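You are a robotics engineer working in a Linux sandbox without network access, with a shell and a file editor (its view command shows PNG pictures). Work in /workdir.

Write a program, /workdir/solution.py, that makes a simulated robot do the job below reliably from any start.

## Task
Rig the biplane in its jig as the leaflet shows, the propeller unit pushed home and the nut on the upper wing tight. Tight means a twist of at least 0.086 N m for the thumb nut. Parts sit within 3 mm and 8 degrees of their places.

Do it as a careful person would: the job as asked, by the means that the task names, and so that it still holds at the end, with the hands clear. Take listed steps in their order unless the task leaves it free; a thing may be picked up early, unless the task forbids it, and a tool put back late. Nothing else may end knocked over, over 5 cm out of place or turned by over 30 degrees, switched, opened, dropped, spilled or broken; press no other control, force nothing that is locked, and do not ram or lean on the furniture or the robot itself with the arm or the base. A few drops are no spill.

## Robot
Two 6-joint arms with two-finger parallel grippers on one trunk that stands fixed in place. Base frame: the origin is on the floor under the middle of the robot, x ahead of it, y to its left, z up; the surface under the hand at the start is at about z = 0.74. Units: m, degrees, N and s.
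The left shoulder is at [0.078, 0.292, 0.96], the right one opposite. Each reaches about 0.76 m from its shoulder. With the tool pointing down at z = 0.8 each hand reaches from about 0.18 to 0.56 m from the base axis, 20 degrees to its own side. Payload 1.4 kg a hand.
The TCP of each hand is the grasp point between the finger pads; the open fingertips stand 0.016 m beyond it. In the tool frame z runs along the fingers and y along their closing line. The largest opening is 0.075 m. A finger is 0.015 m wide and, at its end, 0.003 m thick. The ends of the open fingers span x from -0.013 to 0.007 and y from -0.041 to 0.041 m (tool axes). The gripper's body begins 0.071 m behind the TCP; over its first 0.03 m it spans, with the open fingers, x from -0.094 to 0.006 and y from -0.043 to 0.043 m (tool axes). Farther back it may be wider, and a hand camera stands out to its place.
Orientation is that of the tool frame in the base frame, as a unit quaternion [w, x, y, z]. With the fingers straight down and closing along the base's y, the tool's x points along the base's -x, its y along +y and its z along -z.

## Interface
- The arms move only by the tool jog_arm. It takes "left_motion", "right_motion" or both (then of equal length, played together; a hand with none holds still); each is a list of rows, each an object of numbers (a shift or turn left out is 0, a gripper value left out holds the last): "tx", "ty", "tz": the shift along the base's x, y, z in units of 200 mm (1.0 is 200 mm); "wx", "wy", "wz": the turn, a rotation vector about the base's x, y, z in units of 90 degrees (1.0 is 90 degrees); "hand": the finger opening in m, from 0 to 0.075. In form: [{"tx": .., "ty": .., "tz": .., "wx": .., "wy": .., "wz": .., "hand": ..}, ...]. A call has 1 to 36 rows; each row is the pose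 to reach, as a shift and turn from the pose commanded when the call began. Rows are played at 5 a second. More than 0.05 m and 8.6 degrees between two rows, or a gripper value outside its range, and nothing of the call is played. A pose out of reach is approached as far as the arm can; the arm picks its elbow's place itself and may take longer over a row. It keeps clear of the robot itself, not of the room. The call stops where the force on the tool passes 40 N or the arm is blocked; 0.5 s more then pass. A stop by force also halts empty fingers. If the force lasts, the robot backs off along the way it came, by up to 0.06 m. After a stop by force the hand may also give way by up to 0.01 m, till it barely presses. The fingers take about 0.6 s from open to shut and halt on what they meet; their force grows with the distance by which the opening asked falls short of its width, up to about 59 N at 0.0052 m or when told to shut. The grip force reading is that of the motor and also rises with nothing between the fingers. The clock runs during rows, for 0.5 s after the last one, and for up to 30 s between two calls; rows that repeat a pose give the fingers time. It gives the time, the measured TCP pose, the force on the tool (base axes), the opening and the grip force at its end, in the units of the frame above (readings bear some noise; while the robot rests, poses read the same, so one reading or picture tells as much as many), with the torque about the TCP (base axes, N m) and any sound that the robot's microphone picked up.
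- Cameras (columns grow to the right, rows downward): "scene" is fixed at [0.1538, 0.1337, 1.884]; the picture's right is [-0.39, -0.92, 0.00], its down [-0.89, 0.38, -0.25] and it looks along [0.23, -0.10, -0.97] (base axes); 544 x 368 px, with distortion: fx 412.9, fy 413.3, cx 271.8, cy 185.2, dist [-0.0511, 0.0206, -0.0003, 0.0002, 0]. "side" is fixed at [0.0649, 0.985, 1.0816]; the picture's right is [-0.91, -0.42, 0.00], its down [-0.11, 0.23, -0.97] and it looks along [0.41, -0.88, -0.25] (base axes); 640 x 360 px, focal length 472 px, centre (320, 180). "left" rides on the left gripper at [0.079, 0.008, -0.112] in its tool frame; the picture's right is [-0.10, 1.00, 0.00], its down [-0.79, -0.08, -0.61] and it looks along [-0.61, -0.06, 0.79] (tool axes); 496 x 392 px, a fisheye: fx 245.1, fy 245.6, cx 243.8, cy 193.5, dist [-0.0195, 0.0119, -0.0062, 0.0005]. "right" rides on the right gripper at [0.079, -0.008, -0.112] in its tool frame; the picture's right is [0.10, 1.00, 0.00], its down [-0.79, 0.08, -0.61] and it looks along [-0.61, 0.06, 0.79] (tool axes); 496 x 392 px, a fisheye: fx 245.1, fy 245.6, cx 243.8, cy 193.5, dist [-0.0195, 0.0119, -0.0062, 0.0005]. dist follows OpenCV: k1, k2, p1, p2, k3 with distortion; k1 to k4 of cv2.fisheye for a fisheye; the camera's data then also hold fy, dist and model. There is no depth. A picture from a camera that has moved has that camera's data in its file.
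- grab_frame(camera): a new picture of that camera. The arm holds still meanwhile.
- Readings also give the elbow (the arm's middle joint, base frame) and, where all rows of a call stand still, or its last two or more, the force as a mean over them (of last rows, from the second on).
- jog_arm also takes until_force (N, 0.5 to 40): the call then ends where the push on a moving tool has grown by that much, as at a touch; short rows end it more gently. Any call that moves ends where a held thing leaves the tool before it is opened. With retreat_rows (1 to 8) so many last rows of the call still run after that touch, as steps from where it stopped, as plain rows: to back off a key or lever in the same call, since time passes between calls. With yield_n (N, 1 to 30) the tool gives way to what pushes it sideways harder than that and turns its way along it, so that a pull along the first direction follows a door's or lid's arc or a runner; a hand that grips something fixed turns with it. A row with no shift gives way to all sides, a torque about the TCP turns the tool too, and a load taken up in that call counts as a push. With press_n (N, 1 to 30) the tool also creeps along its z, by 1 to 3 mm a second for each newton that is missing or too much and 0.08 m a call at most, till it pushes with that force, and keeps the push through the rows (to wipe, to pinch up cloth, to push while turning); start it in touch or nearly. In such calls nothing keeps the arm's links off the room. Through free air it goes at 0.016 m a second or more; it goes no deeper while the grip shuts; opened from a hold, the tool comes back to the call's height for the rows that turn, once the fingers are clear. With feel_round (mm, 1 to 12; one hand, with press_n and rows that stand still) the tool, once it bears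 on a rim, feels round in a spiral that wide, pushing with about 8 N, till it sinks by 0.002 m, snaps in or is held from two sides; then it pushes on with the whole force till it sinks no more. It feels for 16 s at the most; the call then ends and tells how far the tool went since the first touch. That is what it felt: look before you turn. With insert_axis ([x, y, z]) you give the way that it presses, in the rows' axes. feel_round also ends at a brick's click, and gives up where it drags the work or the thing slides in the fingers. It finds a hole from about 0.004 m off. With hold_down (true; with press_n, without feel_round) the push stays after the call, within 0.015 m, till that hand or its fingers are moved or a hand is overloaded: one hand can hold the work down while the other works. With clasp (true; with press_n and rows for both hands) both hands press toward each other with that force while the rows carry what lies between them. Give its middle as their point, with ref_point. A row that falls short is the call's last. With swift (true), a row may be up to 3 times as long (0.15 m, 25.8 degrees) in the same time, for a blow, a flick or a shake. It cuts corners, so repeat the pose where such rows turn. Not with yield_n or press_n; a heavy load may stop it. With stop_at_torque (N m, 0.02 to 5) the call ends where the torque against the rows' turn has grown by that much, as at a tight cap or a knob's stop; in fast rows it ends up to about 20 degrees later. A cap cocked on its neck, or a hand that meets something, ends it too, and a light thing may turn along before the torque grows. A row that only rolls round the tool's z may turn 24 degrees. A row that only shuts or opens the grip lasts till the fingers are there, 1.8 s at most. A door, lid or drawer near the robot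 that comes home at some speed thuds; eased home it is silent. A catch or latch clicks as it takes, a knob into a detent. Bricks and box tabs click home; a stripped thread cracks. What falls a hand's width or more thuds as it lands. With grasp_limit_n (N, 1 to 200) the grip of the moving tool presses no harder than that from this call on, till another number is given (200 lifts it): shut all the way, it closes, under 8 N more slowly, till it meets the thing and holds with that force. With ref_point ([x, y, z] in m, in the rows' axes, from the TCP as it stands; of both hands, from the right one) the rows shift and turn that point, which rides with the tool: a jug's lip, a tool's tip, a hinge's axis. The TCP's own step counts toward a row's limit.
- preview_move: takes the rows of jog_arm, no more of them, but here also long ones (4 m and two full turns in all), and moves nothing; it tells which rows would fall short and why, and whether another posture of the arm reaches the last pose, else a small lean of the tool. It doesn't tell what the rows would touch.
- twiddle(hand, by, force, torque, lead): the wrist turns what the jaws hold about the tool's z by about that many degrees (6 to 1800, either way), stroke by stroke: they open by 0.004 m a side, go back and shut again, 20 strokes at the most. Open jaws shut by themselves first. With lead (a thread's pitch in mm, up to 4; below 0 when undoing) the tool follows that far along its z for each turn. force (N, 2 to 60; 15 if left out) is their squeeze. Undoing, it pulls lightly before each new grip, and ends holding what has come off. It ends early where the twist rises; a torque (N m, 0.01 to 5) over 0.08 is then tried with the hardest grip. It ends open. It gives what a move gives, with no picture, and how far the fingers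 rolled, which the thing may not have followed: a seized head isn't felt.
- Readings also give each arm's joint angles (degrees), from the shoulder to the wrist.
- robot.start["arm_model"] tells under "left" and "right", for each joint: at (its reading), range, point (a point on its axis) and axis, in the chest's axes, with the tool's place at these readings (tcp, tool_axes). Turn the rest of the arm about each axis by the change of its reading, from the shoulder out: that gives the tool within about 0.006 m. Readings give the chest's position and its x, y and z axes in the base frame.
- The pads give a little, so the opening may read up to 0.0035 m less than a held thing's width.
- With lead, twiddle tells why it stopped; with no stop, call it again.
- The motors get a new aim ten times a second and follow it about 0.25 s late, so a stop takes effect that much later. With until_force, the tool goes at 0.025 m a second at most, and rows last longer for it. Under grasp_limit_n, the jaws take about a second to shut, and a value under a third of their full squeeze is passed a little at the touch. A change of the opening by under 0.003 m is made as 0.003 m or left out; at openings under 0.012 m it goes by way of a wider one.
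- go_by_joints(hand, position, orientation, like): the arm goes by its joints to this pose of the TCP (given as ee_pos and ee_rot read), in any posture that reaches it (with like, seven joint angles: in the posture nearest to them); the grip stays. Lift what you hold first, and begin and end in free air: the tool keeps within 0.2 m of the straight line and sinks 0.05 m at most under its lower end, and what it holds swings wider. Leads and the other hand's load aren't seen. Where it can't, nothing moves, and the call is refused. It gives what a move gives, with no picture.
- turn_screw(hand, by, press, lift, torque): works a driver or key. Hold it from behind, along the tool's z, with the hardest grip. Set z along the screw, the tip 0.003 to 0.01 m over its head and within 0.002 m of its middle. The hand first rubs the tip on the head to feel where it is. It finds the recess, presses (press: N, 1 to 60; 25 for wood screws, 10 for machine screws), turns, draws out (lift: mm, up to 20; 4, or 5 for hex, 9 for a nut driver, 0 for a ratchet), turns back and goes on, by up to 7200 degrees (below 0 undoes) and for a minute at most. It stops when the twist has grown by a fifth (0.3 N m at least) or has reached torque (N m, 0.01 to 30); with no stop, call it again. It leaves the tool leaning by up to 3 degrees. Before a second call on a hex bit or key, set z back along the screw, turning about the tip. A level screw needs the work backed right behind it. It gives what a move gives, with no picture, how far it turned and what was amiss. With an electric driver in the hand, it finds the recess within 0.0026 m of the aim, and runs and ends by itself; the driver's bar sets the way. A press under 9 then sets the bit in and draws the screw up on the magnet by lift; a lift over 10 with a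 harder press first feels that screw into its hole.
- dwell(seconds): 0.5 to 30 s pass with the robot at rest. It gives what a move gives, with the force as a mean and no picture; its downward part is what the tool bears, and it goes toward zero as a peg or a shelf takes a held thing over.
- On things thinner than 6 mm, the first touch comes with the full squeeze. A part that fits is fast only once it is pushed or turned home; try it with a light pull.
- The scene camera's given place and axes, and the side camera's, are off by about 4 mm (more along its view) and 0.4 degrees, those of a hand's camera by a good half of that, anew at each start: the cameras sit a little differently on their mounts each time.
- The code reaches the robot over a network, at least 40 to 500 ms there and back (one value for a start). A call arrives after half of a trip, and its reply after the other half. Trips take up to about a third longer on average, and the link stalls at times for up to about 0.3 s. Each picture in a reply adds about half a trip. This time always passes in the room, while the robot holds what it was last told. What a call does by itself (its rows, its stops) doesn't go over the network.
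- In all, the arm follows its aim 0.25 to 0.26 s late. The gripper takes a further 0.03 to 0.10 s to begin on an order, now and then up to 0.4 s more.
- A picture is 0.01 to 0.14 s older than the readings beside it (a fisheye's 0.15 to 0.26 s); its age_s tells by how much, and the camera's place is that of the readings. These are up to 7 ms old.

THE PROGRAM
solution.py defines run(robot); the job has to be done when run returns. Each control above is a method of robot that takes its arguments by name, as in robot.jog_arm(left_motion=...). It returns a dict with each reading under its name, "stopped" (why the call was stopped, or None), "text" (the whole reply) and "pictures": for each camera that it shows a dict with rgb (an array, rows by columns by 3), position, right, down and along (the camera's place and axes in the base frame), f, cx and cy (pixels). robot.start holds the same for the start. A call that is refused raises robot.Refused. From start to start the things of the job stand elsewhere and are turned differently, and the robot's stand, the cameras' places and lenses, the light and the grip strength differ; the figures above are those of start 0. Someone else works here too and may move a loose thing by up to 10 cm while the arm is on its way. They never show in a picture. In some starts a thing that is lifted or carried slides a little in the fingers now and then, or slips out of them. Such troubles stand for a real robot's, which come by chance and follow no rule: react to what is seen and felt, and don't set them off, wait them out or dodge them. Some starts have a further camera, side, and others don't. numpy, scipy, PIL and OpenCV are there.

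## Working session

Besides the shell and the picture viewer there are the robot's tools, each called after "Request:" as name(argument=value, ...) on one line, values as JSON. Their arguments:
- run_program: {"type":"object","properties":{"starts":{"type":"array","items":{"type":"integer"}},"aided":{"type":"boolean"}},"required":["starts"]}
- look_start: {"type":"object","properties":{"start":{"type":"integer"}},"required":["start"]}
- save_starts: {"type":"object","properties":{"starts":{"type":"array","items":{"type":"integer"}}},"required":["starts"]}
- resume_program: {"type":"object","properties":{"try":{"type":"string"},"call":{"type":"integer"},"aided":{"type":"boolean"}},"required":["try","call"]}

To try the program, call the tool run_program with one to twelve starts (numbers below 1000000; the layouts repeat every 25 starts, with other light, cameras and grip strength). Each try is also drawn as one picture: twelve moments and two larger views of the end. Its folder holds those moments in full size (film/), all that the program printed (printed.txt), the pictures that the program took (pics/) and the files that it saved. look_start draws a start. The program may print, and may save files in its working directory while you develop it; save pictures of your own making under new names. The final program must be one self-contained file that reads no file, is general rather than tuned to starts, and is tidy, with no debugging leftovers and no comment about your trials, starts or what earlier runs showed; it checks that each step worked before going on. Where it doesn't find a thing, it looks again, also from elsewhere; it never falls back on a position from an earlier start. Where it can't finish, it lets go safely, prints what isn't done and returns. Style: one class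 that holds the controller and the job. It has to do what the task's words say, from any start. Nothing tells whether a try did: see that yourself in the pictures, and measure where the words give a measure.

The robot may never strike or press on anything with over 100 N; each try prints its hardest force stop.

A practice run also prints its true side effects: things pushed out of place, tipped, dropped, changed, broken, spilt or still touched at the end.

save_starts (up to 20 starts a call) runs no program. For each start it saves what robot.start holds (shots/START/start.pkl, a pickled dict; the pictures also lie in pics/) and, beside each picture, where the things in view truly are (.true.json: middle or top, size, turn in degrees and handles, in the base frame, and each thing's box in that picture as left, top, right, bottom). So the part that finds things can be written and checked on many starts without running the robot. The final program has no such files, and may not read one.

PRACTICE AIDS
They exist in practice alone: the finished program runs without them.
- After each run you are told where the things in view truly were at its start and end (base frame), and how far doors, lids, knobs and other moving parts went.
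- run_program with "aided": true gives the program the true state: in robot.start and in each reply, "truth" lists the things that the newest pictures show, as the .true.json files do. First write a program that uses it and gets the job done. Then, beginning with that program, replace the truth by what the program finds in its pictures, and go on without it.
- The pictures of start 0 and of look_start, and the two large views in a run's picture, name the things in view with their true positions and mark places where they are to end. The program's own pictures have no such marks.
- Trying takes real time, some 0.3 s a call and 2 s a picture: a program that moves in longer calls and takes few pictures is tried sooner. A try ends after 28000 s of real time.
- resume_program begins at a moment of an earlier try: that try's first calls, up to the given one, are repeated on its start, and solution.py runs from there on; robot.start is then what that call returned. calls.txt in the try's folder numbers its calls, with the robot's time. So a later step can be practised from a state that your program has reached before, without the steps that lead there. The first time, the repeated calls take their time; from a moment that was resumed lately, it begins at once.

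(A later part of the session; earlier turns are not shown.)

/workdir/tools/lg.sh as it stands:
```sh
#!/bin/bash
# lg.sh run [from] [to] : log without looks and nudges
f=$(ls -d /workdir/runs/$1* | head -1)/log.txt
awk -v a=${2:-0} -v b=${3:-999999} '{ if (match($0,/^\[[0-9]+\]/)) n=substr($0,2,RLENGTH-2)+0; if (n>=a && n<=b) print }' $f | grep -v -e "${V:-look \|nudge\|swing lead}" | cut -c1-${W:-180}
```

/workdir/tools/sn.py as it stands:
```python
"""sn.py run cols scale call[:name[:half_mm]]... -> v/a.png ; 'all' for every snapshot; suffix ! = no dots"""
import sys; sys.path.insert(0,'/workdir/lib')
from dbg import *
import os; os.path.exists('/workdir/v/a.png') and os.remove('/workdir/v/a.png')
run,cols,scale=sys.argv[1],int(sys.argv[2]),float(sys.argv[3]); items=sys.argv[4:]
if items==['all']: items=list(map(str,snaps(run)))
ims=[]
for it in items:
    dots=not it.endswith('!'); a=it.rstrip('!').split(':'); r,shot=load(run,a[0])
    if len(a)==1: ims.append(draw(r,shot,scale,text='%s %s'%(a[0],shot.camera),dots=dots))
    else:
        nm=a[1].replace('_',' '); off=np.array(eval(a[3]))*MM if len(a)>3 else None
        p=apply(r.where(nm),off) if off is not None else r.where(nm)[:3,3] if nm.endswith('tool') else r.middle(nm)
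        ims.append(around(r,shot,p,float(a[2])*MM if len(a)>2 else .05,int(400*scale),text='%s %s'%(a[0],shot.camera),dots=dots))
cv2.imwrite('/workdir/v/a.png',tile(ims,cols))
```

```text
truly, parts that move: mailing box lid flap turns from 90 (shut) to 0 (open) degrees: 0 at the start, 0 to 0 on the way, 0 at the end; mailing box left lid wing turns from 90 (shut) to 0 (open) degrees: 0 at the start, 0 to 0 on the way, 0 at the end; mailing box lid turns from 90 (shut) to 0 (open) degrees: 0 at the start, 0 to 0 on the way, 0 at the end; mailing box right lid wing turns from 90 (shut) to 0 (open) degrees: 0 at the start, 0 to 0 on the way, 0 at the end; mailing box left back ear turns from 90 (shut) to 0 (open) degrees: 0 at the start, 0 to 0 on the way, 0 at the end; mailing box back wall turns from 90 (shut) to 0 (open) degrees: -0 at the start, -0 to -0 on the way, -0 at the end; pendant lamp rocker turns from -7 (shut) to 7 (open) degrees: 7 at the start, 7 to 7 on the way, 7 at the end; mailing box right back ear turns from 90 (shut) to 0 (open) degrees: 0 at the start, 0 to 0 on the way, 0 at the end
Not done: tailplane not fitted, fin not fitted, propeller not fitted, pylon not fitted, left strut not fitted, right strut not fitted, upper wing not fitted, nut not fitted, nut not tight, there is no way to the seat of the tailplane

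start 215: the program ran to its end; ended at 1095 s after 415 calls; force stops 0; side effects: none; picture: runs/043_start215/film.png
truly, at the start (base frame, m): lower wing middle [0.395, 0.37, 0.76], turned -90.0 degrees; upper wing middle [0.477, 0.37, 0.757], turned -90.0 degrees; tailplane middle [0.557, 0.37, 0.756], turned -90.0 degrees; fuselage middle [0.573, 0.053, 0.782], turned -7.0 degrees; wing strut middle [0.537, -0.264, 0.775], turned -90.0 degrees; wing strut middle [0.537, -0.3, 0.775], turned -90.0 degrees; wing pylon middle [0.344, -0.095, 0.751], turned 180.0 degrees; tail fin middle [0.542, -0.336, 0.77], turned -90.0 degrees; propeller unit middle [0.451, -0.299, 0.761], turned -97.0 degrees; thumb nut middle [0.352, -0.308, 0.746], turned 131.0 degrees; biplane leaflet middle [0.706, 0.05, 0.885], turned -91.0 degrees; mailing box lid flap middle [0.3, -0.481, 0.741], turned to 0.0 degrees (shut 90.0, open 0.0)
truly, at the end (base frame, m): lower wing middle [0.465, 0.065, 0.79], turned -90.0 degrees; upper wing middle [0.477, 0.37, 0.757], turned -90.0 degrees; tailplane middle [0.58, 0.064, 0.814], turned -91.0 degrees; fuselage middle [0.503, 0.065, 0.802], turned -91.0 degrees; wing strut middle [0.537, -0.264, 0.775], turned -90.0 degrees; wing strut middle [0.537, -0.3, 0.775], turned -90.0 degrees; wing pylon middle [0.369, -0.023, 0.751], turned 176.0 degrees; tail fin middle [0.347, 0.224, 0.741], turned 104.0 degrees; propeller unit middle [0.451, -0.299, 0.761], turned -97.0 degrees; thumb nut middle [0.352, -0.308, 0.746], turned 131.0 degrees; mailing box lid flap middle [0.3, -0.481, 0.741], turned to 0.0 degrees (shut 90.0, open 0.0); mailing box left lid wing middle [0.191, -0.571, 0.741], turned to 0.0 degrees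 (shut 90.0, open 0.0); mailing box lid middle [0.3, -0.573, 0.741], turned to 0.0 degrees (shut 90.0, open 0.0); mailing box right lid wing middle [0.409, -0.571, 0.741], turned to 0.0 degrees (shut 90.0, open 0.0); mailing box left back ear middle [0.181, -0.671, 0.741], turned to 0.0 degrees (shut 90.0, open 0.0); mailing box back wall middle [0.3, -0.67, 0.741], turned to -0.0 degrees (shut 90.0, open 0.0)
truly, parts that move: mailing box lid flap turns from 90 (shut) to 0 (open) degrees: 0 at the start, 0 to 0 on the way, 0 at the end; mailing box left lid wing turns from 90 (shut) to 0 (open) degrees: 0 at the start, 0 to 0 on the way, 0 at the end; mailing box lid turns from 90 (shut) to 0 (open) degrees: 0 at the start, 0 to 0 on the way, 0 at the end; mailing box right lid wing turns from 90 (shut) to 0 (open) degrees: 0 at the start, 0 to 0 on the way, 0 at the end; mailing box left back ear turns from 90 (shut) to 0 (open) degrees: 0 at the start, 0 to 0 on the way, 0 at the end; mailing box back wall turns from 90 (shut) to 0 (open) degrees: -0 at the start, -0 to -0 on the way, -0 at the end; mailing box right back ear turns from 90 (shut) to 0 (open) degrees: 0 at the start, 0 to 0 on the way, 0 at the end; pendant lamp rocker turns from -7 (shut) to 7 (open) degrees: 7 at the start, 7 to 7 on the way, 7 at the end
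Not done: fin not fitted, propeller not fitted, pylon not fitted, left strut not fitted, right strut not fitted, upper wing not fitted, nut not fitted, nut not tight, the fin couldn't be gripped

start 216: the program ran to its end; ended at 1865 s after 565 calls; force stops 0; side effects: none; picture: runs/043_start216/film.png
truly, at the start (base frame, m): lower wing middle [0.445, 0.27, 0.76], turned -90.0 degrees; upper wing middle [0.527, 0.27, 0.757], turned -90.0 degrees; tailplane middle [0.607, 0.27, 0.756], turned -90.0 degrees; fuselage middle [0.544, -0.25, 0.797], turned -90.0 degrees; wing strut middle [0.587, -0.364, 0.775], turned -90.0 degrees; wing strut middle [0.587, -0.4, 0.775], turned -90.0 degrees; wing pylon middle [0.41, -0.142, 0.751], turned -38.0 degrees; tail fin middle [0.592, -0.436, 0.77], turned -90.0 degrees; propeller unit middle [0.461, -0.4, 0.771], turned -90.0 degrees; thumb nut middle [0.4, -0.434, 0.746], turned -160.0 degrees; mailing box lid flap middle [0.35, -0.581, 0.741], turned to 0.0 degrees (shut 90.0, open 0.0); mailing box left lid wing middle [0.241, -0.67, 0.741], turned to 0.0 degrees (shut 90.0, open 0.0); mailing box lid middle [0.35, -0.673, 0.741], turned to 0.0 degrees (shut 90.0, open 0.0); mailing box right lid wing middle [0.459, -0.67, 0.741], turned to 0.0 degrees (shut 90.0, open 0.0); mailing box left back ear middle [0.231, -0.77, 0.741], turned to 0.0 degrees (shut 90.0, open 0.0); mailing box back wall middle [0.35, -0.77, 0.741], turned to -0.0 degrees (shut 90.0, open 0.0)
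truly, at the end (base frame, m): lower wing middle [0.515, -0.035, 0.79], turned -90.0 degrees; upper wing middle [0.527, 0.27, 0.757], turned -90.0 degrees; tailplane middle [0.621, -0.021, 0.798], turned -143.0 degrees; fuselage middle [0.553, -0.035, 0.802], turned -90.0 degrees; wing strut middle [0.587, -0.364, 0.775], turned -90.0 degrees; wing strut middle [0.587, -0.4, 0.775], turned -90.0 degrees; wing pylon middle [0.41, -0.142, 0.751], turned -38.0 degrees; tail fin middle [0.592, -0.436, 0.77], turned -90.0 degrees; propeller unit middle [0.461, -0.4, 0.771], turned -90.0 degrees; thumb nut middle [0.4, -0.434, 0.746], turned -160.0 degrees; mailing box lid flap middle [0.35, -0.581, 0.741], turned to 0.0 degrees (shut 90.0, open 0.0); mailing box left lid wing middle [0.241, -0.67, 0.741], turned to 0.0 degrees (shut 90.0, open 0.0); mailing box lid middle [0.35, -0.673, 0.741], turned to 0.0 degrees (shut 90.0, open 0.0)
truly, parts that move: mailing box lid flap turns from 90 (shut) to 0 (open) degrees: 0 at the start, 0 to 0 on the way, 0 at the end; mailing box left lid wing turns from 90 (shut) to 0 (open) degrees: 0 at the start, 0 to 0 on the way, 0 at the end; mailing box lid turns from 90 (shut) to 0 (open) degrees: 0 at the start, 0 to 0 on the way, 0 at the end; mailing box right lid wing turns from 90 (shut) to 0 (open) degrees: 0 at the start, 0 to 0 on the way, 0 at the end; mailing box left back ear turns from 90 (shut) to 0 (open) degrees: 0 at the start, 0 to 0 on the way, 0 at the end; mailing box back wall turns from 90 (shut) to 0 (open) degrees: -0 at the start, -0 to -0 on the way, -0 at the end; mailing box right back ear turns from 90 (shut) to 0 (open) degrees: 0 at the start, 0 to 0 on the way, 0 at the end; pendant lamp rocker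 turns from -7 (shut) to 7 (open) degrees: 7 at the start, 7 to 7 on the way, 7 at the end
Not done: tailplane not fitted, fin not fitted, propeller not fitted, pylon not fitted, left strut not fitted, right strut not fitted, upper wing not fitted, nut not fitted, nut not tight, the tailplane wasn't found

start 217: the program ran to its end; ended at 2017 s after 1118 calls; force stops 0; side effects: none; picture: runs/043_start217/film.png
truly, at the start (base frame, m): lower wing middle [0.395, 0.32, 0.76], turned -90.0 degrees; upper wing middle [0.477, 0.32, 0.757], turned -90.0 degrees; tailplane middle [0.557, 0.32, 0.756], turned -90.0 degrees; fuselage middle [0.356, -0.04, 0.773], turned 18.0 degrees; wing strut middle [0.537, -0.314, 0.775], turned -90.0 degrees; wing strut middle [0.537, -0.35, 0.775], turned -90.0 degrees; wing pylon middle [0.347, -0.41, 0.751], turned 19.0 degrees; tail fin middle [0.542, -0.386, 0.77], turned -90.0 degrees; propeller unit middle [0.412, -0.347, 0.771], turned -87.0 degrees; thumb nut middle [0.578, -0.126, 0.746], turned -123.0 degrees; mailing box lid flap middle [0.3, -0.531, 0.741], turned to 0.0 degrees (shut 90.0, open 0.0)
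truly, at the end (base frame, m): lower wing middle [0.465, 0.016, 0.79], turned -90.0 degrees; upper wing middle [0.462, 0.015, 0.841], turned -90.0 degrees; tailplane middle [0.581, 0.016, 0.814], turned -91.0 degrees; fuselage middle [0.504, 0.016, 0.802], turned -90.0 degrees; wing strut middle [0.463, 0.111, 0.815], turned -90.0 degrees; wing strut middle [0.464, -0.08, 0.815], turned -90.0 degrees; wing pylon middle [0.462, 0.015, 0.828], turned 91.0 degrees; tail fin middle [0.586, 0.015, 0.829], turned -91.0 degrees; propeller unit middle [0.397, 0.017, 0.8], turned -92.0 degrees; thumb nut middle [0.453, 0.016, 0.849], turned -165.0 degrees; mailing box lid flap middle [0.3, -0.531, 0.741], turned to 0.0 degrees (shut 90.0, open 0.0); mailing box left lid wing middle [0.191, -0.62, 0.741], turned to 0.0 degrees (shut 90.0, open 0.0); mailing box lid middle [0.3, -0.623, 0.741], turned to 0.0 degrees (shut 90.0, open 0.0); mailing box right lid wing middle [0.409, -0.62, 0.741], turned to 0.0 degrees (shut 90.0, open 0.0); mailing box left back ear middle [0.181, -0.72, 0.741], turned to 0.0 degrees (shut 90.0, open 0.0)
truly, parts that move: mailing box lid flap turns from 90 (shut) to 0 (open) degrees: 0 at the start, 0 to 0 on the way, 0 at the end; mailing box left lid wing turns from 90 (shut) to 0 (open) degrees: 0 at the start, 0 to 0 on the way, 0 at the end; mailing box lid turns from 90 (shut) to 0 (open) degrees: 0 at the start, 0 to 0 on the way, 0 at the end; mailing box right lid wing turns from 90 (shut) to 0 (open) degrees: 0 at the start, 0 to 0 on the way, 0 at the end; mailing box left back ear turns from 90 (shut) to 0 (open) degrees: 0 at the start, 0 to 0 on the way, 0 at the end; mailing box right back ear turns from 90 (shut) to 0 (open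) degrees: 0 at the start, 0 to 0 on the way, 0 at the end; mailing box back wall turns from 90 (shut) to 0 (open) degrees: -0 at the start, -0 to -0 on the way, -0 at the end; pendant lamp rocker turns from -7 (shut) to 7 (open) degrees: 7 at the start, 7 to 7 on the way, 7 at the end

start 219: the program ran to its end; ended at 2307 s after 1006 calls; force stops 0; side effects: none; picture: runs/043_start219/film.png
truly, at the start (base frame, m): lower wing middle [0.345, 0.37, 0.76], turned -90.0 degrees; upper wing middle [0.427, 0.37, 0.757], turned -90.0 degrees; tailplane middle [0.507, 0.37, 0.756], turned -90.0 degrees; fuselage middle [0.343, 0.005, 0.773], turned 21.0 degrees; wing strut middle [0.487, -0.264, 0.775], turned -90.0 degrees; wing strut middle [0.487, -0.3, 0.775], turned -90.0 degrees; wing pylon middle [0.555, -0.081, 0.751], turned -73.0 degrees; tail fin middle [0.492, -0.336, 0.77], turned -90.0 degrees; propeller unit middle [0.409, -0.299, 0.756], turned -85.0 degrees; thumb nut middle [0.558, -0.189, 0.746], turned 56.0 degrees; mailing box lid flap middle [0.25, -0.481, 0.741], turned to 0.0 degrees (shut 90.0, open 0.0); mailing box lid middle [0.25, -0.573, 0.741], turned to 0.0 degrees (shut 90.0, open 0.0); mailing box right lid wing middle [0.359, -0.571, 0.741], turned to 0.0 degrees (shut 90.0, open 0.0); mailing box left lid wing middle [0.141, -0.571, 0.741], turned to 0.0 degrees (shut 90.0, open 0.0); mailing box back wall middle [0.25, -0.67, 0.741], turned to -0.0 degrees (shut 90.0, open 0.0); mailing box right back ear middle [0.369, -0.671, 0.741], turned to 0.0 degrees (shut 90.0, open 0.0)
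truly, at the end (base frame, m): lower wing middle [0.415, 0.065, 0.79], turned -90.0 degrees; upper wing middle [0.412, 0.066, 0.841], turned -90.0 degrees; tailplane middle [0.531, 0.065, 0.814], turned -90.0 degrees; fuselage middle [0.454, 0.065, 0.802], turned -90.0 degrees; wing strut middle [0.414, 0.161, 0.815], turned -90.0 degrees; wing strut middle [0.414, -0.03, 0.815], turned -90.0 degrees; wing pylon middle [0.412, 0.066, 0.828], turned -91.0 degrees; tail fin middle [0.536, 0.065, 0.829], turned -90.0 degrees; propeller unit middle [0.347, 0.066, 0.8], turned -90.0 degrees; thumb nut middle [0.403, 0.066, 0.849], turned 136.0 degrees; mailing box lid flap middle [0.25, -0.481, 0.741], turned to 0.0 degrees (shut 90.0, open 0.0); mailing box left lid wing middle [0.141, -0.571, 0.741], turned to 0.0 degrees (shut 90.0, open 0.0); mailing box lid middle [0.25, -0.573, 0.741], turned to 0.0 degrees (shut 90.0, open 0.0); mailing box right lid wing middle [0.359, -0.571, 0.741], turned to 0.0 degrees (shut 90.0, open 0.0); mailing box left back ear middle [0.131, -0.671, 0.741], turned to 0.0 degrees (shut 90.0, open 0.0); mailing box back wall middle [0.25, -0.67, 0.741], turned to -0.0 degrees (shut 90.0, open 0.0)
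truly, parts that move: mailing box lid flap turns from 90 (shut) to 0 (open) degrees: 0 at the start, 0 to 0 on the way, 0 at the end; mailing box lid turns from 90 (shut) to 0 (open) degrees: 0 at the start, 0 to 0 on the way, 0 at the end; mailing box right lid wing turns from 90 (shut) to 0 (open) degrees: 0 at the start, 0 to 0 on the way, 0 at the end; mailing box left lid wing turns from 90 (shut) to 0 (open) degrees: 0 at the start, 0 to 0 on the way, 0 at the end; mailing box back wall turns from 90 (shut) to 0 (open) degrees: -0 at the start, -0 to -0 on the way, -0 at the end; mailing box right back ear turns from 90 (shut) to 0 (open) degrees: 0 at the start, 0 to 0 on the way, 0 at the end; mailing box left back ear turns from 90 (shut) to 0 (open) degrees: 0 at the start, 0 to 0 on the way, 0 at the end; pendant lamp rocker turns from -7 (shut) to 7 (open) degrees: 7 at the start, 7 to 7 on the way, 7 at the end

start 220: the program ran to its end; ended at 2173 s after 1107 calls; force stops 0; side effects: none; picture: runs/043_start220/film.png
truly, at the start (base frame, m): lower wing middle [0.395, 0.22, 0.76], turned -90.0 degrees; upper wing middle [0.477, 0.22, 0.757], turned -90.0 degrees; tailplane middle [0.557, 0.22, 0.756], turned -90.0 degrees; fuselage middle [0.421, -0.061, 0.778], turned 90.0 degrees; wing strut middle [0.537, -0.414, 0.775], turned -90.0 degrees; wing strut middle [0.537, -0.45, 0.775], turned -90.0 degrees; wing pylon middle [0.362, -0.129, 0.751], turned -18.0 degrees; tail fin middle [0.542, -0.486, 0.77], turned -90.0 degrees; propeller unit middle [0.411, -0.45, 0.771], turned -90.0 degrees; thumb nut middle [0.357, -0.173, 0.746], turned 4.0 degrees; biplane leaflet middle [0.681, 0.017, 0.885], turned -88.0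 degrees
truly, at the end (base frame, m): lower wing middle [0.465, -0.085, 0.79], turned -90.0 degrees; upper wing middle [0.461, -0.084, 0.841], turned -90.0 degrees; tailplane middle [0.58, -0.085, 0.814], turned -90.0 degrees; fuselage middle [0.503, -0.085, 0.802], turned -90.0 degrees; wing strut middle [0.464, 0.011, 0.815], turned -90.0 degrees; wing strut middle [0.463, -0.181, 0.815], turned -90.0 degrees; wing pylon middle [0.461, -0.084, 0.828], turned 89.0 degrees; tail fin middle [0.585, -0.085, 0.829], turned -90.0 degrees; propeller unit middle [0.395, -0.085, 0.8], turned -88.0 degrees; thumb nut middle [0.452, -0.084, 0.849], turned 100.0 degrees; mailing box lid flap middle [0.3, -0.631, 0.741], turned to 0.0 degrees (shut 90.0, open 0.0); mailing box left lid wing middle [0.191, -0.721, 0.741], turned to 0.0 degrees (shut 90.0, open 0.0)
truly, parts that move: mailing box lid flap turns from 90 (shut) to 0 (open) degrees: 0 at the start, 0 to 0 on the way, 0 at the end; mailing box left lid wing turns from 90 (shut) to 0 (open) degrees: 0 at the start, 0 to 0 on the way, 0 at the end; pendant lamp rocker turns from -7 (shut) to 7 (open) degrees: 7 at the start, 7 to 7 on the way, 7 at the end; ceiling lamp rocker turns from -7 (shut) to 7 (open) degrees: 7 at the start, 7 to 7 on the way, 7 at the end; mailing box right lid wing turns from 90 (shut) to 0 (open) degrees: 0 at the start, 0 to 0 on the way, 0 at the end; mailing box lid turns from 90 (shut) to 0 (open) degrees: 0 at the start, 0 to 0 on the way, 0 at the end; mailing box right back ear turns from 90 (shut) to 0 (open) degrees: 0 at the start, 0 to 0 on the way, 0 at the end; mailing box back wall turns from 90 (shut) to 0 (open) degrees: -0 at the start, -0 to -0 on the way, -0 at the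 end
```

```bash
cd /workdir; for s in 200 201 208 209 210 212 213 215 216 217 219 220; do echo "$s: $(grep -h 'TROUBLE\|STOP.*\(force\|left the\|block\)\|SOUND' runs/043_start$s/log.txt | sed 's/TROUBLE //; s/STOP jog_arm stopped in row//' | cut -c1-60 | head -9 | tr '\n' ';')"; done
```

```text
200: [327] the fin didn't go in;[568]  21 (right hand): the arm was blocked; the commanded p;[572] the left strut didn't go in;[745] SOUND ['heard: thud, thud'];[842] the left strut couldn't be gripped;[902] the fuselage wasn't found;[936] the fuselage wasn't found;[975] the fuselage wasn't found;[1016] the fuselage wasn't found;
201: [469] there is no way to the seat of the pylon;[480] there is no way to the seat of the pylon;[641] the right strut can't be made out in the hand;[736] the lower wing couldn't be gripped;
208: [461]  31 (left hand): the force on the tool passed its limi;[488] there is no way to the seat of the pylon;[498] there is no way to the seat of the pylon;[691] the left strut didn't go in;[810] the lower wing couldn't be gripped;[891] the lower wing couldn't be gripped;[1000] the lower wing couldn't be gripped;[1091] the lower wing couldn't be gripped;[1183] the lower wing couldn't be gripped;
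209: [777] the upper wing isn't home;
210: 
212: [227] there is no way to the seat of the tailplane;[237] there is no way to the seat of the tailplane;[276] the tailplane couldn't be gripped;[289] the tailplane couldn't be gripped;[299] the tailplane couldn't be gripped;[308] the tailplane couldn't be gripped;[319] the tailplane couldn't be gripped;
213: [210] there is no way to the seat of the tailplane;[399] the tailplane didn't go in;[646] the tailplane didn't go in;[652] there is no way to the seat of the tailplane;[711] there is no way to the seat of the tailplane;[720] there is no way to the seat of the tailplane;[757] there is no way to the seat of the tailplane;
215: [295] the fin didn't go in;[344] the fin didn't go in;[366] the fin couldn't be gripped;[378] the fin couldn't be gripped;[390] the fin couldn't be gripped;[401] the fin couldn't be gripped;[413] the fin couldn't be gripped;
216: [184] there is no way to the seat of the tailplane;[193]  27 (right hand): the held thing left the tool; the co;[194] the tailplane slipped out of the fingers;[251] the tailplane wasn't found;[341] the tailplane wasn't found;[418] the tailplane wasn't found;[503] the tailplane wasn't found;[564] the tailplane wasn't found;
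217: 
219: [329] there is no way to the seat of the propeller;[642] there is no way to the seat of the nut;[650] there is no way to the seat of the nut;[931]  29 (left hand): the held thing left the tool; the com;[934] the fingers lost the nut;[950]  23 (left hand): the held thing left the tool; the com;[953] the fingers lost the nut;
220: 
```

```bash
cd /workdir; python3 tools/ins.py 043 fin strut tailplane | cut -c1-170 | sort -s -k1,1; V='look|refit|nudge|swing|settle|reseat' W=170 tools/lg.sh 043_start200 280 330 | head -30
```

```text
fin         200 297 r58 G 6m(0.6) w9.9 !!the fin didn't go in
fin         200 348 r58 G 4m(0.5) w9.2 l-0.4 =-0.8 
fin         201 280 r28 G 5m(0.5) w13.7 S1.3 l0.0 =-0.2 
fin         208 327 r41 G 5m(0.5) w9.9 l0.2 =-0.0 
fin         209 353 r41 G 11m(0.4) w9.8 l1.9 S-0.2 =0.0 
fin         210 321 r41 G 12m(0.6) w13.7 S10.6 6m(0.6) w3.6 l1.4 l4.2 S0.7 l2.5 =-0.0 
fin         215 268 r48 G 4m(0.6) w13.6 S10.1 !!the fin didn't go in
fin         215 315 r48 G 6m(0.5) w10.2 !!the fin didn't go in
fin         217 362 r38 G 7m(0.5) w11.5 S2.8 l3.2 S-1.0 =-1.6 
fin         219 275 r39 G 6m(0.6) w9.6 l7.5 S-0.2 =0.1 
fin         220 377 r28 G 5m(0.4) w10.8 S3.4 l2.7 S-0.7 =-0.1 
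left strut  200 525 r67  8m(0.8) w10.1 S1.5 l0.0 l0.1 !!the left strut didn't go in
left strut  201 575 r21  4m(1.5) w6.9 l-1.3 l1.7 S2.5 l7.7 =-0.3 
left strut  201 945 l5  9m(2.1) w9.3 S1.9 l-0.7 =-0.8 
left strut  208 604 r37  18m(0.9) w10.2 S3.6 !!the left strut didn't go in
left strut  209 583 r32  5m(0.6) w9.1 S5.0 =-0.5 
left strut  210 598 r41  6m(0.7) w8.2 l0.1 =-0.2 
left strut  217 698 r33  6m(1.2) w6.2 l0.4 =0.4 
left strut  219 457 r41  6m(0.5) w9.2 S1.1 l-0.4 =-0.1 
left strut  220 681 r14  6m(0.6) w7.7 l0.3 l0.4 =0.3 
right strut 201 1018 r5 G 4m(0.5) w9.6 S1.0 l0.1 =-1.0 
right strut 209 646 r10 G 4m(0.6) w6.9 l0.1 =-0.0 
right strut 210 664 r3 G 4m(0.8) w9.4 S0.7 =-0.0 
right strut 217 782 r5 G 6m(0.6) w9.4 S4.6 l1.5 S0.2 =-0.3 
right strut 219 529 r4 G 5m(0.6) w9.5 S6.3 l-0.3 =-0.7 
right strut 220 746 r13 G 7m(0.5) w9.6 S4.3 l0.3 =-0.1 
tailplane   200 237 l7 G 4m(0.3) w-0.9 =-0.4 
tailplane   201 210 l43 G 5m(0.3) w-0.3 =-0.0 
tailplane   208 260 r57 G 6m(0.8) w5.0 S-0.6 =0.2 
tailplane   209 267 l56 G 12m(0.6) w-0.2 =-0.2 
tailplane   210 214 l23 G 6m(0.3) w3.7 S-2.1 9m(0.3) w2.5 S-0.8 =-0.1 
tailplane   213 232 l27 G 39m(0.3) w5.7 S6.0 !!the tailplane didn't go in
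tailplane   213 528 l32 G 27m(0.3) !!the tailplane didn't go in
tailplane   215 212 l14 G 3m(0.3) w1.1 l-0.1 =-0.0 
tailplane   217 211 l48 G 9m(0.3) w3.4 S4.3 20m(0.3) w-0.1 =0.2 
tailplane   219 217 l25 G 5m(0.3) w0.5 =-0.3 
tailplane   220 234 r35 G 24m(0.3) w-0.0 =-0.1 
[280]       nudge [ 0.    0.    0.    0.   -0.41 -0.12] got [ 0.03  0.02 -0.06  0.03 -0.39 -0.08]
[280] settle right True [-0.25 -0.36  0.65  0.19 -0.11  0.05] in 2
[281] look right q 0.74 jig 7/0.69 fin 19/0.73 LS 48/0.75 RS 47/0.69 pro 57/0.71 nut 9/0.36 tai 4/0.53
[284] look right q 0.75 jig 8/0.61 LS 51/0.74 RS 49/0.69 pro 37/0.78 nut 9/0.47 tai 3/0.57 fin 15/0.83
[284] take fin True width 1.8 force 30.3 off plan [-0.32 -0.28  0.91  0.15  0.89 -0.11]
[286] look right q 0.63 jig 37/0.69 fus 79/0.61 nut 28/0.60 tai 74/0.59 fin 12/0.80
[289] look right q 0.60 jig 38/0.65 fus 79/0.58 nut 28/0.58 tai 74/0.57 fin 12/0.73
[290] look left q 0.71 jig 57/0.66 LW 34/0.62 fus 122/0.72 tai 27/0.74 fin 27/0.72
[290] guard 10 [1.37 1.47 1.51] [7.43 8.37 8.79]
[294] look left q 0.60 jig 85/0.57 LW 167/0.59 LS 11/0.70 RS 10/0.38 fus 247/0.61
[295] settle left True [-0.61  0.36  1.33 -0.11 -0.25 -0.06] in 1
[296] look left q 0.60 jig 85/0.53 LW 167/0.60 LS 12/0.69 RS 10/0.38 fus 242/0.61
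[297] settle left True [-0.66  0.64  0.4  -0.07  0.38  0.02] in 1
[297] guarding at [18.91  2.63 28.  ] lean [-68.78 -20.02   0.  ] [ 0.66 -0.64 -0.4   0.07 -0.38 -0.02]
[297] MARK ready fin clock 634.1 cpu 101 16:42:03
[298] look right q 0.56 jig 27/0.60 fus 45/0.51 nut 29/0.60 tai 75/0.54 fin 13/0.78
[299] look left q 0.59 jig 81/0.60 LW 153/0.60 LS 11/0.71 RS 11/0.35 fus 227/0.59
[299]     miss 4.01 gaps [-2.37  0.61 23.24 -2.38  0.96 22.95] rot [-0.69  1.37  1.66] doubt 0.56
[300]   swing lead 2.34 [ 0.01  0.61 -0.09  0.12  0.08 -0.11] sunk 6.62
[302] look right q 0.56 jig 30/0.58 fus 53/0.50 nut 29/0.61 tai 71/0.54 fin 12/0.74
[303] look left q 0.59 jig 81/0.59 LW 154/0.59 LS 11/0.70 RS 11/0.35 fus 227/0.58
[303]     miss 3.93 gaps [-2.99 -0.28 17.8  -3.    0.04 17.42] rot [-1.07  1.76  1.55] doubt 0.55
[305] look right q 0.60 jig 26/0.67 fus 49/0.61 nut 29/0.61 tai 74/0.55 fin 12/0.76
[306] look left q 0.59 jig 80/0.59 LW 154/0.61 LS 11/0.69 RS 11/0.35 fus 226/0.58
[306]     miss 0.93 gaps [ 0.42  0.89 20.91  0.42  1.04 20.74] rot [-0.32  0.83  0.74] doubt 0.55
[307]   swing lead 2.35 [0.02 0.12 0.02 0.01 0.02 0.03] sunk 1.60
[308]   swing lead 2.65 [-0.    0.4  -0.    0.01  0.02  0.01] sunk 4.47
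[310] look right q 0.58 jig 25/0.70 fus 59/0.56 nut 29/0.63 tai 68/0.51 fin 11/0.76
[311] look left q 0.60 jig 79/0.57 LW 154/0.61 LS 11/0.70 RS 11/0.34 fus 226/0.60
[311]     miss 0.89 gaps [ 0.04  0.37 17.64  0.04  0.49 17.42] rot [-0.58  1.03  0.62] doubt 0.55
```

```bash
cd /workdir; V='look|nudge|swing |settle|reseat' W=150 tools/lg.sh 043_start200 312 324 | head -12; echo; V='look|nudge|swing |settle|reseat|miss' W=150 tools/lg.sh 043_start200 540 575 | head -24;  python3 tools/sn.py 043_start200 4 0.62 320 321 556 557
```

```text
[313] look right q 0.58 jig 23/0.73 fus 61/0.56 nut 29/0.63 tai 65/0.51 fin 12/0.77
[314] look left q 0.60 jig 78/0.56 LW 155/0.60 LS 11/0.71 RS 11/0.37 fus 227/0.61
[314]     miss 1.09 gaps [ 0.74 -0.04 18.41  0.74 -0.14 18.25] rot [ 0.02  0.79 -0.46] doubt 0.55
[315]       nudge [0.   0.   0.   0.   0.   0.72] got [-0.01 -0.01 -0.    0.   -0.01  0.72]
[316] look right q 0.60 jig 22/0.72 fus 68/0.60 nut 25/0.62 tai 61/0.51 fin 12/0.72
[317] look left q 0.59 jig 79/0.55 LW 155/0.61 LS 11/0.71 RS 11/0.36 fus 226/0.60
[317]     miss 0.38 gaps [ 0.73  0.95 18.51  0.73  0.76 18.34] rot [ 0.67  0.82 -0.9 ] doubt 0.55
[318]   swing lead 2.35 [-0.01  0.16  0.01 -0.02  0.06 -0.02] sunk 1.86
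[319]   swing lead 2.65 [ 0.01  0.44  0.11 -0.1  -0.01 -0.03] sunk 5.42
[320]   swing lead 2.95 [-0.    0.63  0.09 -0.03  0.01 -0.03] sunk 7.54
[321]   swing lead 3.25 [ 0.    0.65  0.13 -0.09 -0.   -0.03] sunk 7.94
[322]   swing lead 3.55 [-0.03  1.14 -0.08 -0.1  -0.03 -0.02] sunk 11.87

[540] look right q 0.53 jig 50/0.50 LW 91/0.51 fin 15/0.60 UW 59/0.68 fus 92/0.54 pro 52/0.24 pyl 16/0.80 tai 21/0.39 LS 29/0.37
[541] look left q 0.69 jig 89/0.67 LW 64/0.62 fin 15/0.72 UW 17/0.88 fus 53/0.66 tai 28/0.59 LS 24/0.63
[541]     miss 0.68 gaps [ 1.02  2.19 18.24  1.02  2.39 18.16] rot [0.15 0.3  0.84] doubt 0.87
[542]       nudge [ 0.    0.    0.    0.    0.   -0.35] got [-0.01  0.05 -0.1   0.02 -0.01 -0.23]
[543] look right q 0.53 jig 51/0.50 LW 91/0.51 fin 15/0.58 UW 59/0.69 fus 91/0.55 pro 51/0.26 pyl 18/0.72 tai 21/0.39 LS 29/0.38
[544] look left q 0.69 jig 89/0.68 LW 64/0.62 fin 15/0.73 UW 17/0.88 fus 53/0.66 tai 27/0.60 LS 25/0.55
[544]     miss 0.60 gaps [ 1.28  1.96 18.66  1.28  2.2  18.61] rot [-0.09  0.22  0.97] doubt 0.85
[545]   swing lead 2.49 [ 0.03  0.43 -0.25  0.12 -0.02  0.02] sunk 3.28
[547] look right q 0.54 jig 62/0.46 LW 90/0.51 fin 14/0.67 UW 60/0.72 fus 96/0.53 pro 53/0.28 pyl 15/0.81 tai 21/0.50 LS 29/0.38
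[548] look left q 0.69 jig 87/0.67 LW 62/0.60 fin 16/0.73 UW 17/0.87 fus 48/0.69 tai 27/0.57 LS 21/0.59
[548]     miss 1.11 gaps [ 1.17  2.07 16.41  1.17  2.31 16.34] rot [-0.27  0.27  0.97] doubt 0.83
[549]       nudge [0.   0.   0.   0.33 0.   0.  ] got [-0.   -0.03  0.07  0.58  0.03  0.01]
[550] look right q 0.53 jig 62/0.48 LW 84/0.53 fin 14/0.72 UW 60/0.70 fus 96/0.51 pro 63/0.27 pyl 16/0.84 tai 20/0.51 LS 29/0.38
[551] look left q 0.69 jig 88/0.67 LW 69/0.61 fin 15/0.73 UW 17/0.88 fus 49/0.67 tai 27/0.59 LS 25/0.57
[551]     miss 0.88 gaps [ 0.19  0.23 15.51  0.18  0.48 15.37] rot [-0.83  0.54  1.01] doubt 0.81
[552]       nudge [ 0.    0.    0.    0.   -0.18  0.79] got [ 0.01  0.03 -0.07  0.01 -0.12  0.89]
[553] look right q 0.54 jig 63/0.49 LW 88/0.53 fin 14/0.64 UW 60/0.70 fus 96/0.52 pro 56/0.27 pyl 16/0.83 tai 20/0.50 LS 29/0.37
[554] look left q 0.68 jig 88/0.66 LW 67/0.60 fin 15/0.73 UW 17/0.88 fus 49/0.68 tai 27/0.58 LS 25/0.61
[554]     miss 0.47 gaps [ 0.44  1.47 15.89  0.44  1.63 15.78] rot [-0.09  0.44  0.67] doubt 0.79
[555]   swing lead 2.49 [-0.04  0.12  0.08 -0.01  0.02  0.01] sunk 1.79
[556]   swing lead 2.79 [ 0.    0.59  0.06 -0.03  0.03 -0.  ] sunk 6.73
[557]   swing lead 3.09 [-0.03  0.83  0.   -0.    0.    0.01] sunk 9.01
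[559] refit left strut 0.34 -> 0.52 [-7.77 -1.45  2.15  0.27  7.07 -0.73]
[559] look right q 0.52 jig 79/0.47 LW 82/0.50 fin 13/0.68 UW 59/0.68 fus 125/0.48 pro 53/0.28 pyl 15/0.83 tai 19/0.67 LS 23/0.52Traceback (most recent call last):
  File "/workdir/tools/sn.py", line 9, in <module>
    dots=not it.endswith('!'); a=it.rstrip('!').split(':'); r,shot=load(run,a[0])
                                                                   ~~~~^^^^^^^^^^
  File "/workdir/lib/dbg.py", line 33, in load
    mem,shot=pickle.load(open(f'{run}/snaps/{int(call):04d}.pkl','rb')); vars(r).update(mem); r.covariance=r.covariance.astype(float); shot.image=shot.image.astype(np.float32)
                         ~~~~^^^^^^^^^^^^^^^^^^^^^^^^^^^^^^^^^^^^^^^^^
FileNotFoundError: [Errno 2] No such file or directory: '/workdir/runs/043_start200/snaps/0320.pkl'
```

View /workdir/v/a.png

```text
The path /workdir/v/a.png does not exist. Please provide a valid path.
```

```bash
cd /workdir; V='nudge|swing |settle|miss' W=150 tools/lg.sh 043_start200 323 334 | head -12; echo; V='look|nudge|swing |settle|miss' W=150 tools/lg.sh 043_start200 560 620 | cut -c1-140| head -24; echo; V='look|nudge|swing |settle|miss' W=140 tools/lg.sh 043_start215 280 366 | head -30
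```

```text
[324] look right q 0.57 jig 32/0.70 fus 84/0.53 nut 29/0.60 tai 41/0.47 fin 11/0.76
[325] refit fuselage 0.19 -> 0.58 [-0.34 -0.03  2.51  0.24  1.74 -0.07]
[325] reseat fuselage 0.58 0.58 [-0.46 -0.34  3.21 -0.18 -0.27  0.44]
[325] look left q 0.41 jig 81/0.61 LW 155/0.56 LS 11/0.64 RS 11/0.34 fus 232/0.58
[325]     swung gaps [-0.78 -0.14  9.81 -0.78 -0.31  9.95] rot [-0.09 -0.71 -0.79] doubt 0.71
[325] MARK entered fin clock 657.9 cpu 105 16:42:42
[327] TROUBLE the fin didn't go in
[327] MARK trouble clock 662.9 cpu 105 16:42:45
[333] reseat fuselage 0.53 0.58 [-0.04 -0.02  0.39 -0.01 -0.28  0.1 ]
[333] look left q 0.66 jig 85/0.73 LW 80/0.68 UW 30/0.79 fus 119/0.58 nut 18/0.60 tai 25/0.64

[560] look left q 0.70 jig 86/0.68 LW 65/0.57 fin 16/0.74 UW 17/0.88 fus 39/0.81 tai 27/0.58 LS 22/0.41
[560]     swung gaps [-7.85 -1.42 11.05 -7.98 -1.44  9.14] rot [-0.41  7.82 -0.07] doubt 4.60
[563] refit left strut 0.30 -> 0.46 [ 0.89  1.11  0.11  1.99 -1.42  2.24]
[563] look right q 0.49 jig 99/0.42 LW 79/0.44 fin 12/0.77 UW 61/0.70 fus 133/0.42 pro 49/0.31 pyl 14/0.83 tai 19/0.46 LS 21/0.46
[564] refit left strut 0.17 -> 0.50 [ 6.68  1.9  -1.9   1.6  -5.4  -0.26]
[564] look left q 0.68 jig 85/0.68 LW 63/0.50 fin 17/0.76 UW 17/0.88 fus 40/0.80 tai 27/0.51 LS 11/0.50
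[564]     shaken gaps [-0.55  1.18  1.72 -0.57  1.8   1.35] rot [2.7  1.58 2.5 ] doubt 2.93
[564] MARK entered left strut clock 1071.9 cpu 165 16:50:53
[566] refit lower wing 0.11 -> 0.46 [-3.57 -1.53  6.09 -5.73 -1.24 -2.76]
[566] reseat lower wing 0.46 0.46 [-6.43 -0.62 11.48 -1.4  -1.3   0.3 ]
[566] refit fin 0.35 -> 0.76 [-0.55 -0.73  0.2  -0.94  0.91 -0.04]
[566] refit fuselage 0.12 -> 0.45 [-0.33  0.69 -0.19  0.1  -0.05 -1.05]
[566] reseat propeller 0.13 0.13 [ 3.77 -1.78 -6.65  2.95 -1.86 -5.52]
[566] look right q 0.30 jig 113/0.43 LW 84/0.46 fin 13/0.76 UW 58/0.72 fus 158/0.45 pro 65/0.13 pyl 13/0.47 tai 24/0.01 LS 16/0.58
[567] reseat lower wing 0.56 0.56 [-7.08  0.1  10.9  -0.46 -0.67 -0.36]
[567] look left q 0.69 jig 91/0.68 LW 57/0.56 UW 17/0.87 fus 33/0.79 tai 25/0.53 fin 13/0.74 LS 17/0.51
[567]     lowered gaps [ 0.07  1.27 -0.11  0.01  2.49  0.14] rot [ 6.15 -0.79  5.05] doubt 0.81
[568] STOP jog_arm stopped in row 21 (right hand): the arm was blocked; the commanded pose is now the measured one
[570] refit lower wing 0.19 -> 0.44 [-0.14 -0.37 -0.54  2.04 -0.08 -1.17]
[570] reseat lower wing 0.44 0.44 [-8.4  -0.27  8.    0.5  -0.88  0.69]
[570] refit fuselage 0.32 -> 0.47 [-2.79  0.1  -0.06 -0.03  0.   -1.79]
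[570] reseat fuselage 0.47 0.47 [-0.57  0.33 -0.13 -0.54 -0.49 -0.47]
[570] reseat propeller 0.21 0.21 [ 6.71 -2.96 -4.81  5.24 -3.08 -4.06]
[570] refit pylon 0.30 -> 0.84 [ 0.13 -0.13  0.16 -0.01 -0.36 -0.27]

[280]       nudge [ 0.    0.    0.    0.    0.   -0.38] got [ 0.01 -0.04  0.04 -0.    0.07 -0.39]
[281] look right q 0.64 jig 31/0.63 fus 44/0.62 tai 76/0.66 fin 7/0.80
[282] look left q 0.60 jig 90/0.65 LW 134/0.52 LS 12/0.78 RS 12/0.38 fus 246/0.62
[282]     miss 0.34 gaps [ 0.81  1.09 18.45  0.81  1.12 18.38] rot [-0.39  0.3   0.16] doubt 0.57
[283]   swing lead 2.44 [ 0.    0.16  0.07 -0.12  0.02  0.02] sunk 1.90
[284]   swing lead 2.74 [-0.04  0.59  0.17 -0.12  0.02  0.02] sunk 7.06
[285]   swing lead 3.04 [-0.05  0.71  0.26 -0.26  0.02  0.03] sunk 8.60
[286]   swing lead 3.34 [-0.02  0.82  0.07 -0.16  0.02  0.04] sunk 8.69
[288] look right q 0.56 jig 28/0.64 fus 57/0.42 tai 74/0.62 fin 7/0.76
[289] refit fuselage 0.26 -> 0.61 [-0.06 -0.34  1.88  0.12  1.38  0.13]
[289] reseat fuselage 0.61 0.61 [-0.31 -0.26  2.5  -0.09 -0.23  0.32]
[289] look left q 0.42 jig 90/0.62 LW 134/0.47 LS 12/0.81 RS 12/0.39 fus 243/0.61
[289]     swung gaps [-1.07  0.5  13.48 -1.07  0.47 13.64] rot [-0.77 -0.79 -0.15] doubt 0.71
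[292] refit fuselage 0.32 -> 0.56 [-0.64  0.79  1.35 -0.35  0.77 -0.57]
[292] reseat fuselage 0.56 0.56 [-1.06  0.87  4.24 -0.74 -0.06  0.84]
[292] look right q 0.51 jig 27/0.64 LW 5/0.57 fus 77/0.56 tai 73/0.65 fin 5/0.74
[293] reseat fuselage 0.60 0.61 [-0.27  0.73  3.22  0.02 -0.1   0.24]
[293] look left q 0.58 jig 90/0.65 LW 128/0.44 LS 12/0.81 RS 12/0.37 fus 245/0.61
[293]     shaken gaps [-1.52 -1.05  9.95 -1.52 -0.93 10.15] rot [-1.52 -0.96  0.58] doubt 0.69
[293] MARK entered fin clock 646.1 cpu 93 16:42:40
[295] TROUBLE the fin didn't go in
[295] MARK trouble clock 652.2 cpu 93 16:42:44
[300] reseat fuselage 0.56 0.62 [-0.08  0.69  0.67 -0.02 -0.12  0.11]
[300] look left q 0.65 jig 97/0.73 LW 72/0.60 fus 140/0.62 tai 29/0.71
[303] look right q 0.61 jig 84/0.68 LW 95/0.44 UW 14/0.84 fus 136/0.61 tai 29/0.67 fin 9/0.68
[303]     confirm tailplane gaps [ 0.04 -0.5  -0.13  0.03 -0.12 -0.26] rot [0.05 0.28 0.84] doubt 0.29
[303]     confirm fuselage gaps [ 0.14  0.88 -0.11  0.13 -0.01 -0.1 ] rot [-0.12 -0.01 -0.61] doubt 0.40
[303]     confirm lower wing gaps [-0.46  0.01  0.34 -0.48  0.01  0.28] rot [-0.03  0.15  0.01] doubt 0.25
[305] look right q 0.69 jig 55/0.66 fus 73/0.65 tai 74/0.71 fin 7/0.70
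[307] look right q 0.70 jig 54/0.70 fus 72/0.66 tai 74/0.72 fin 7/0.78
```

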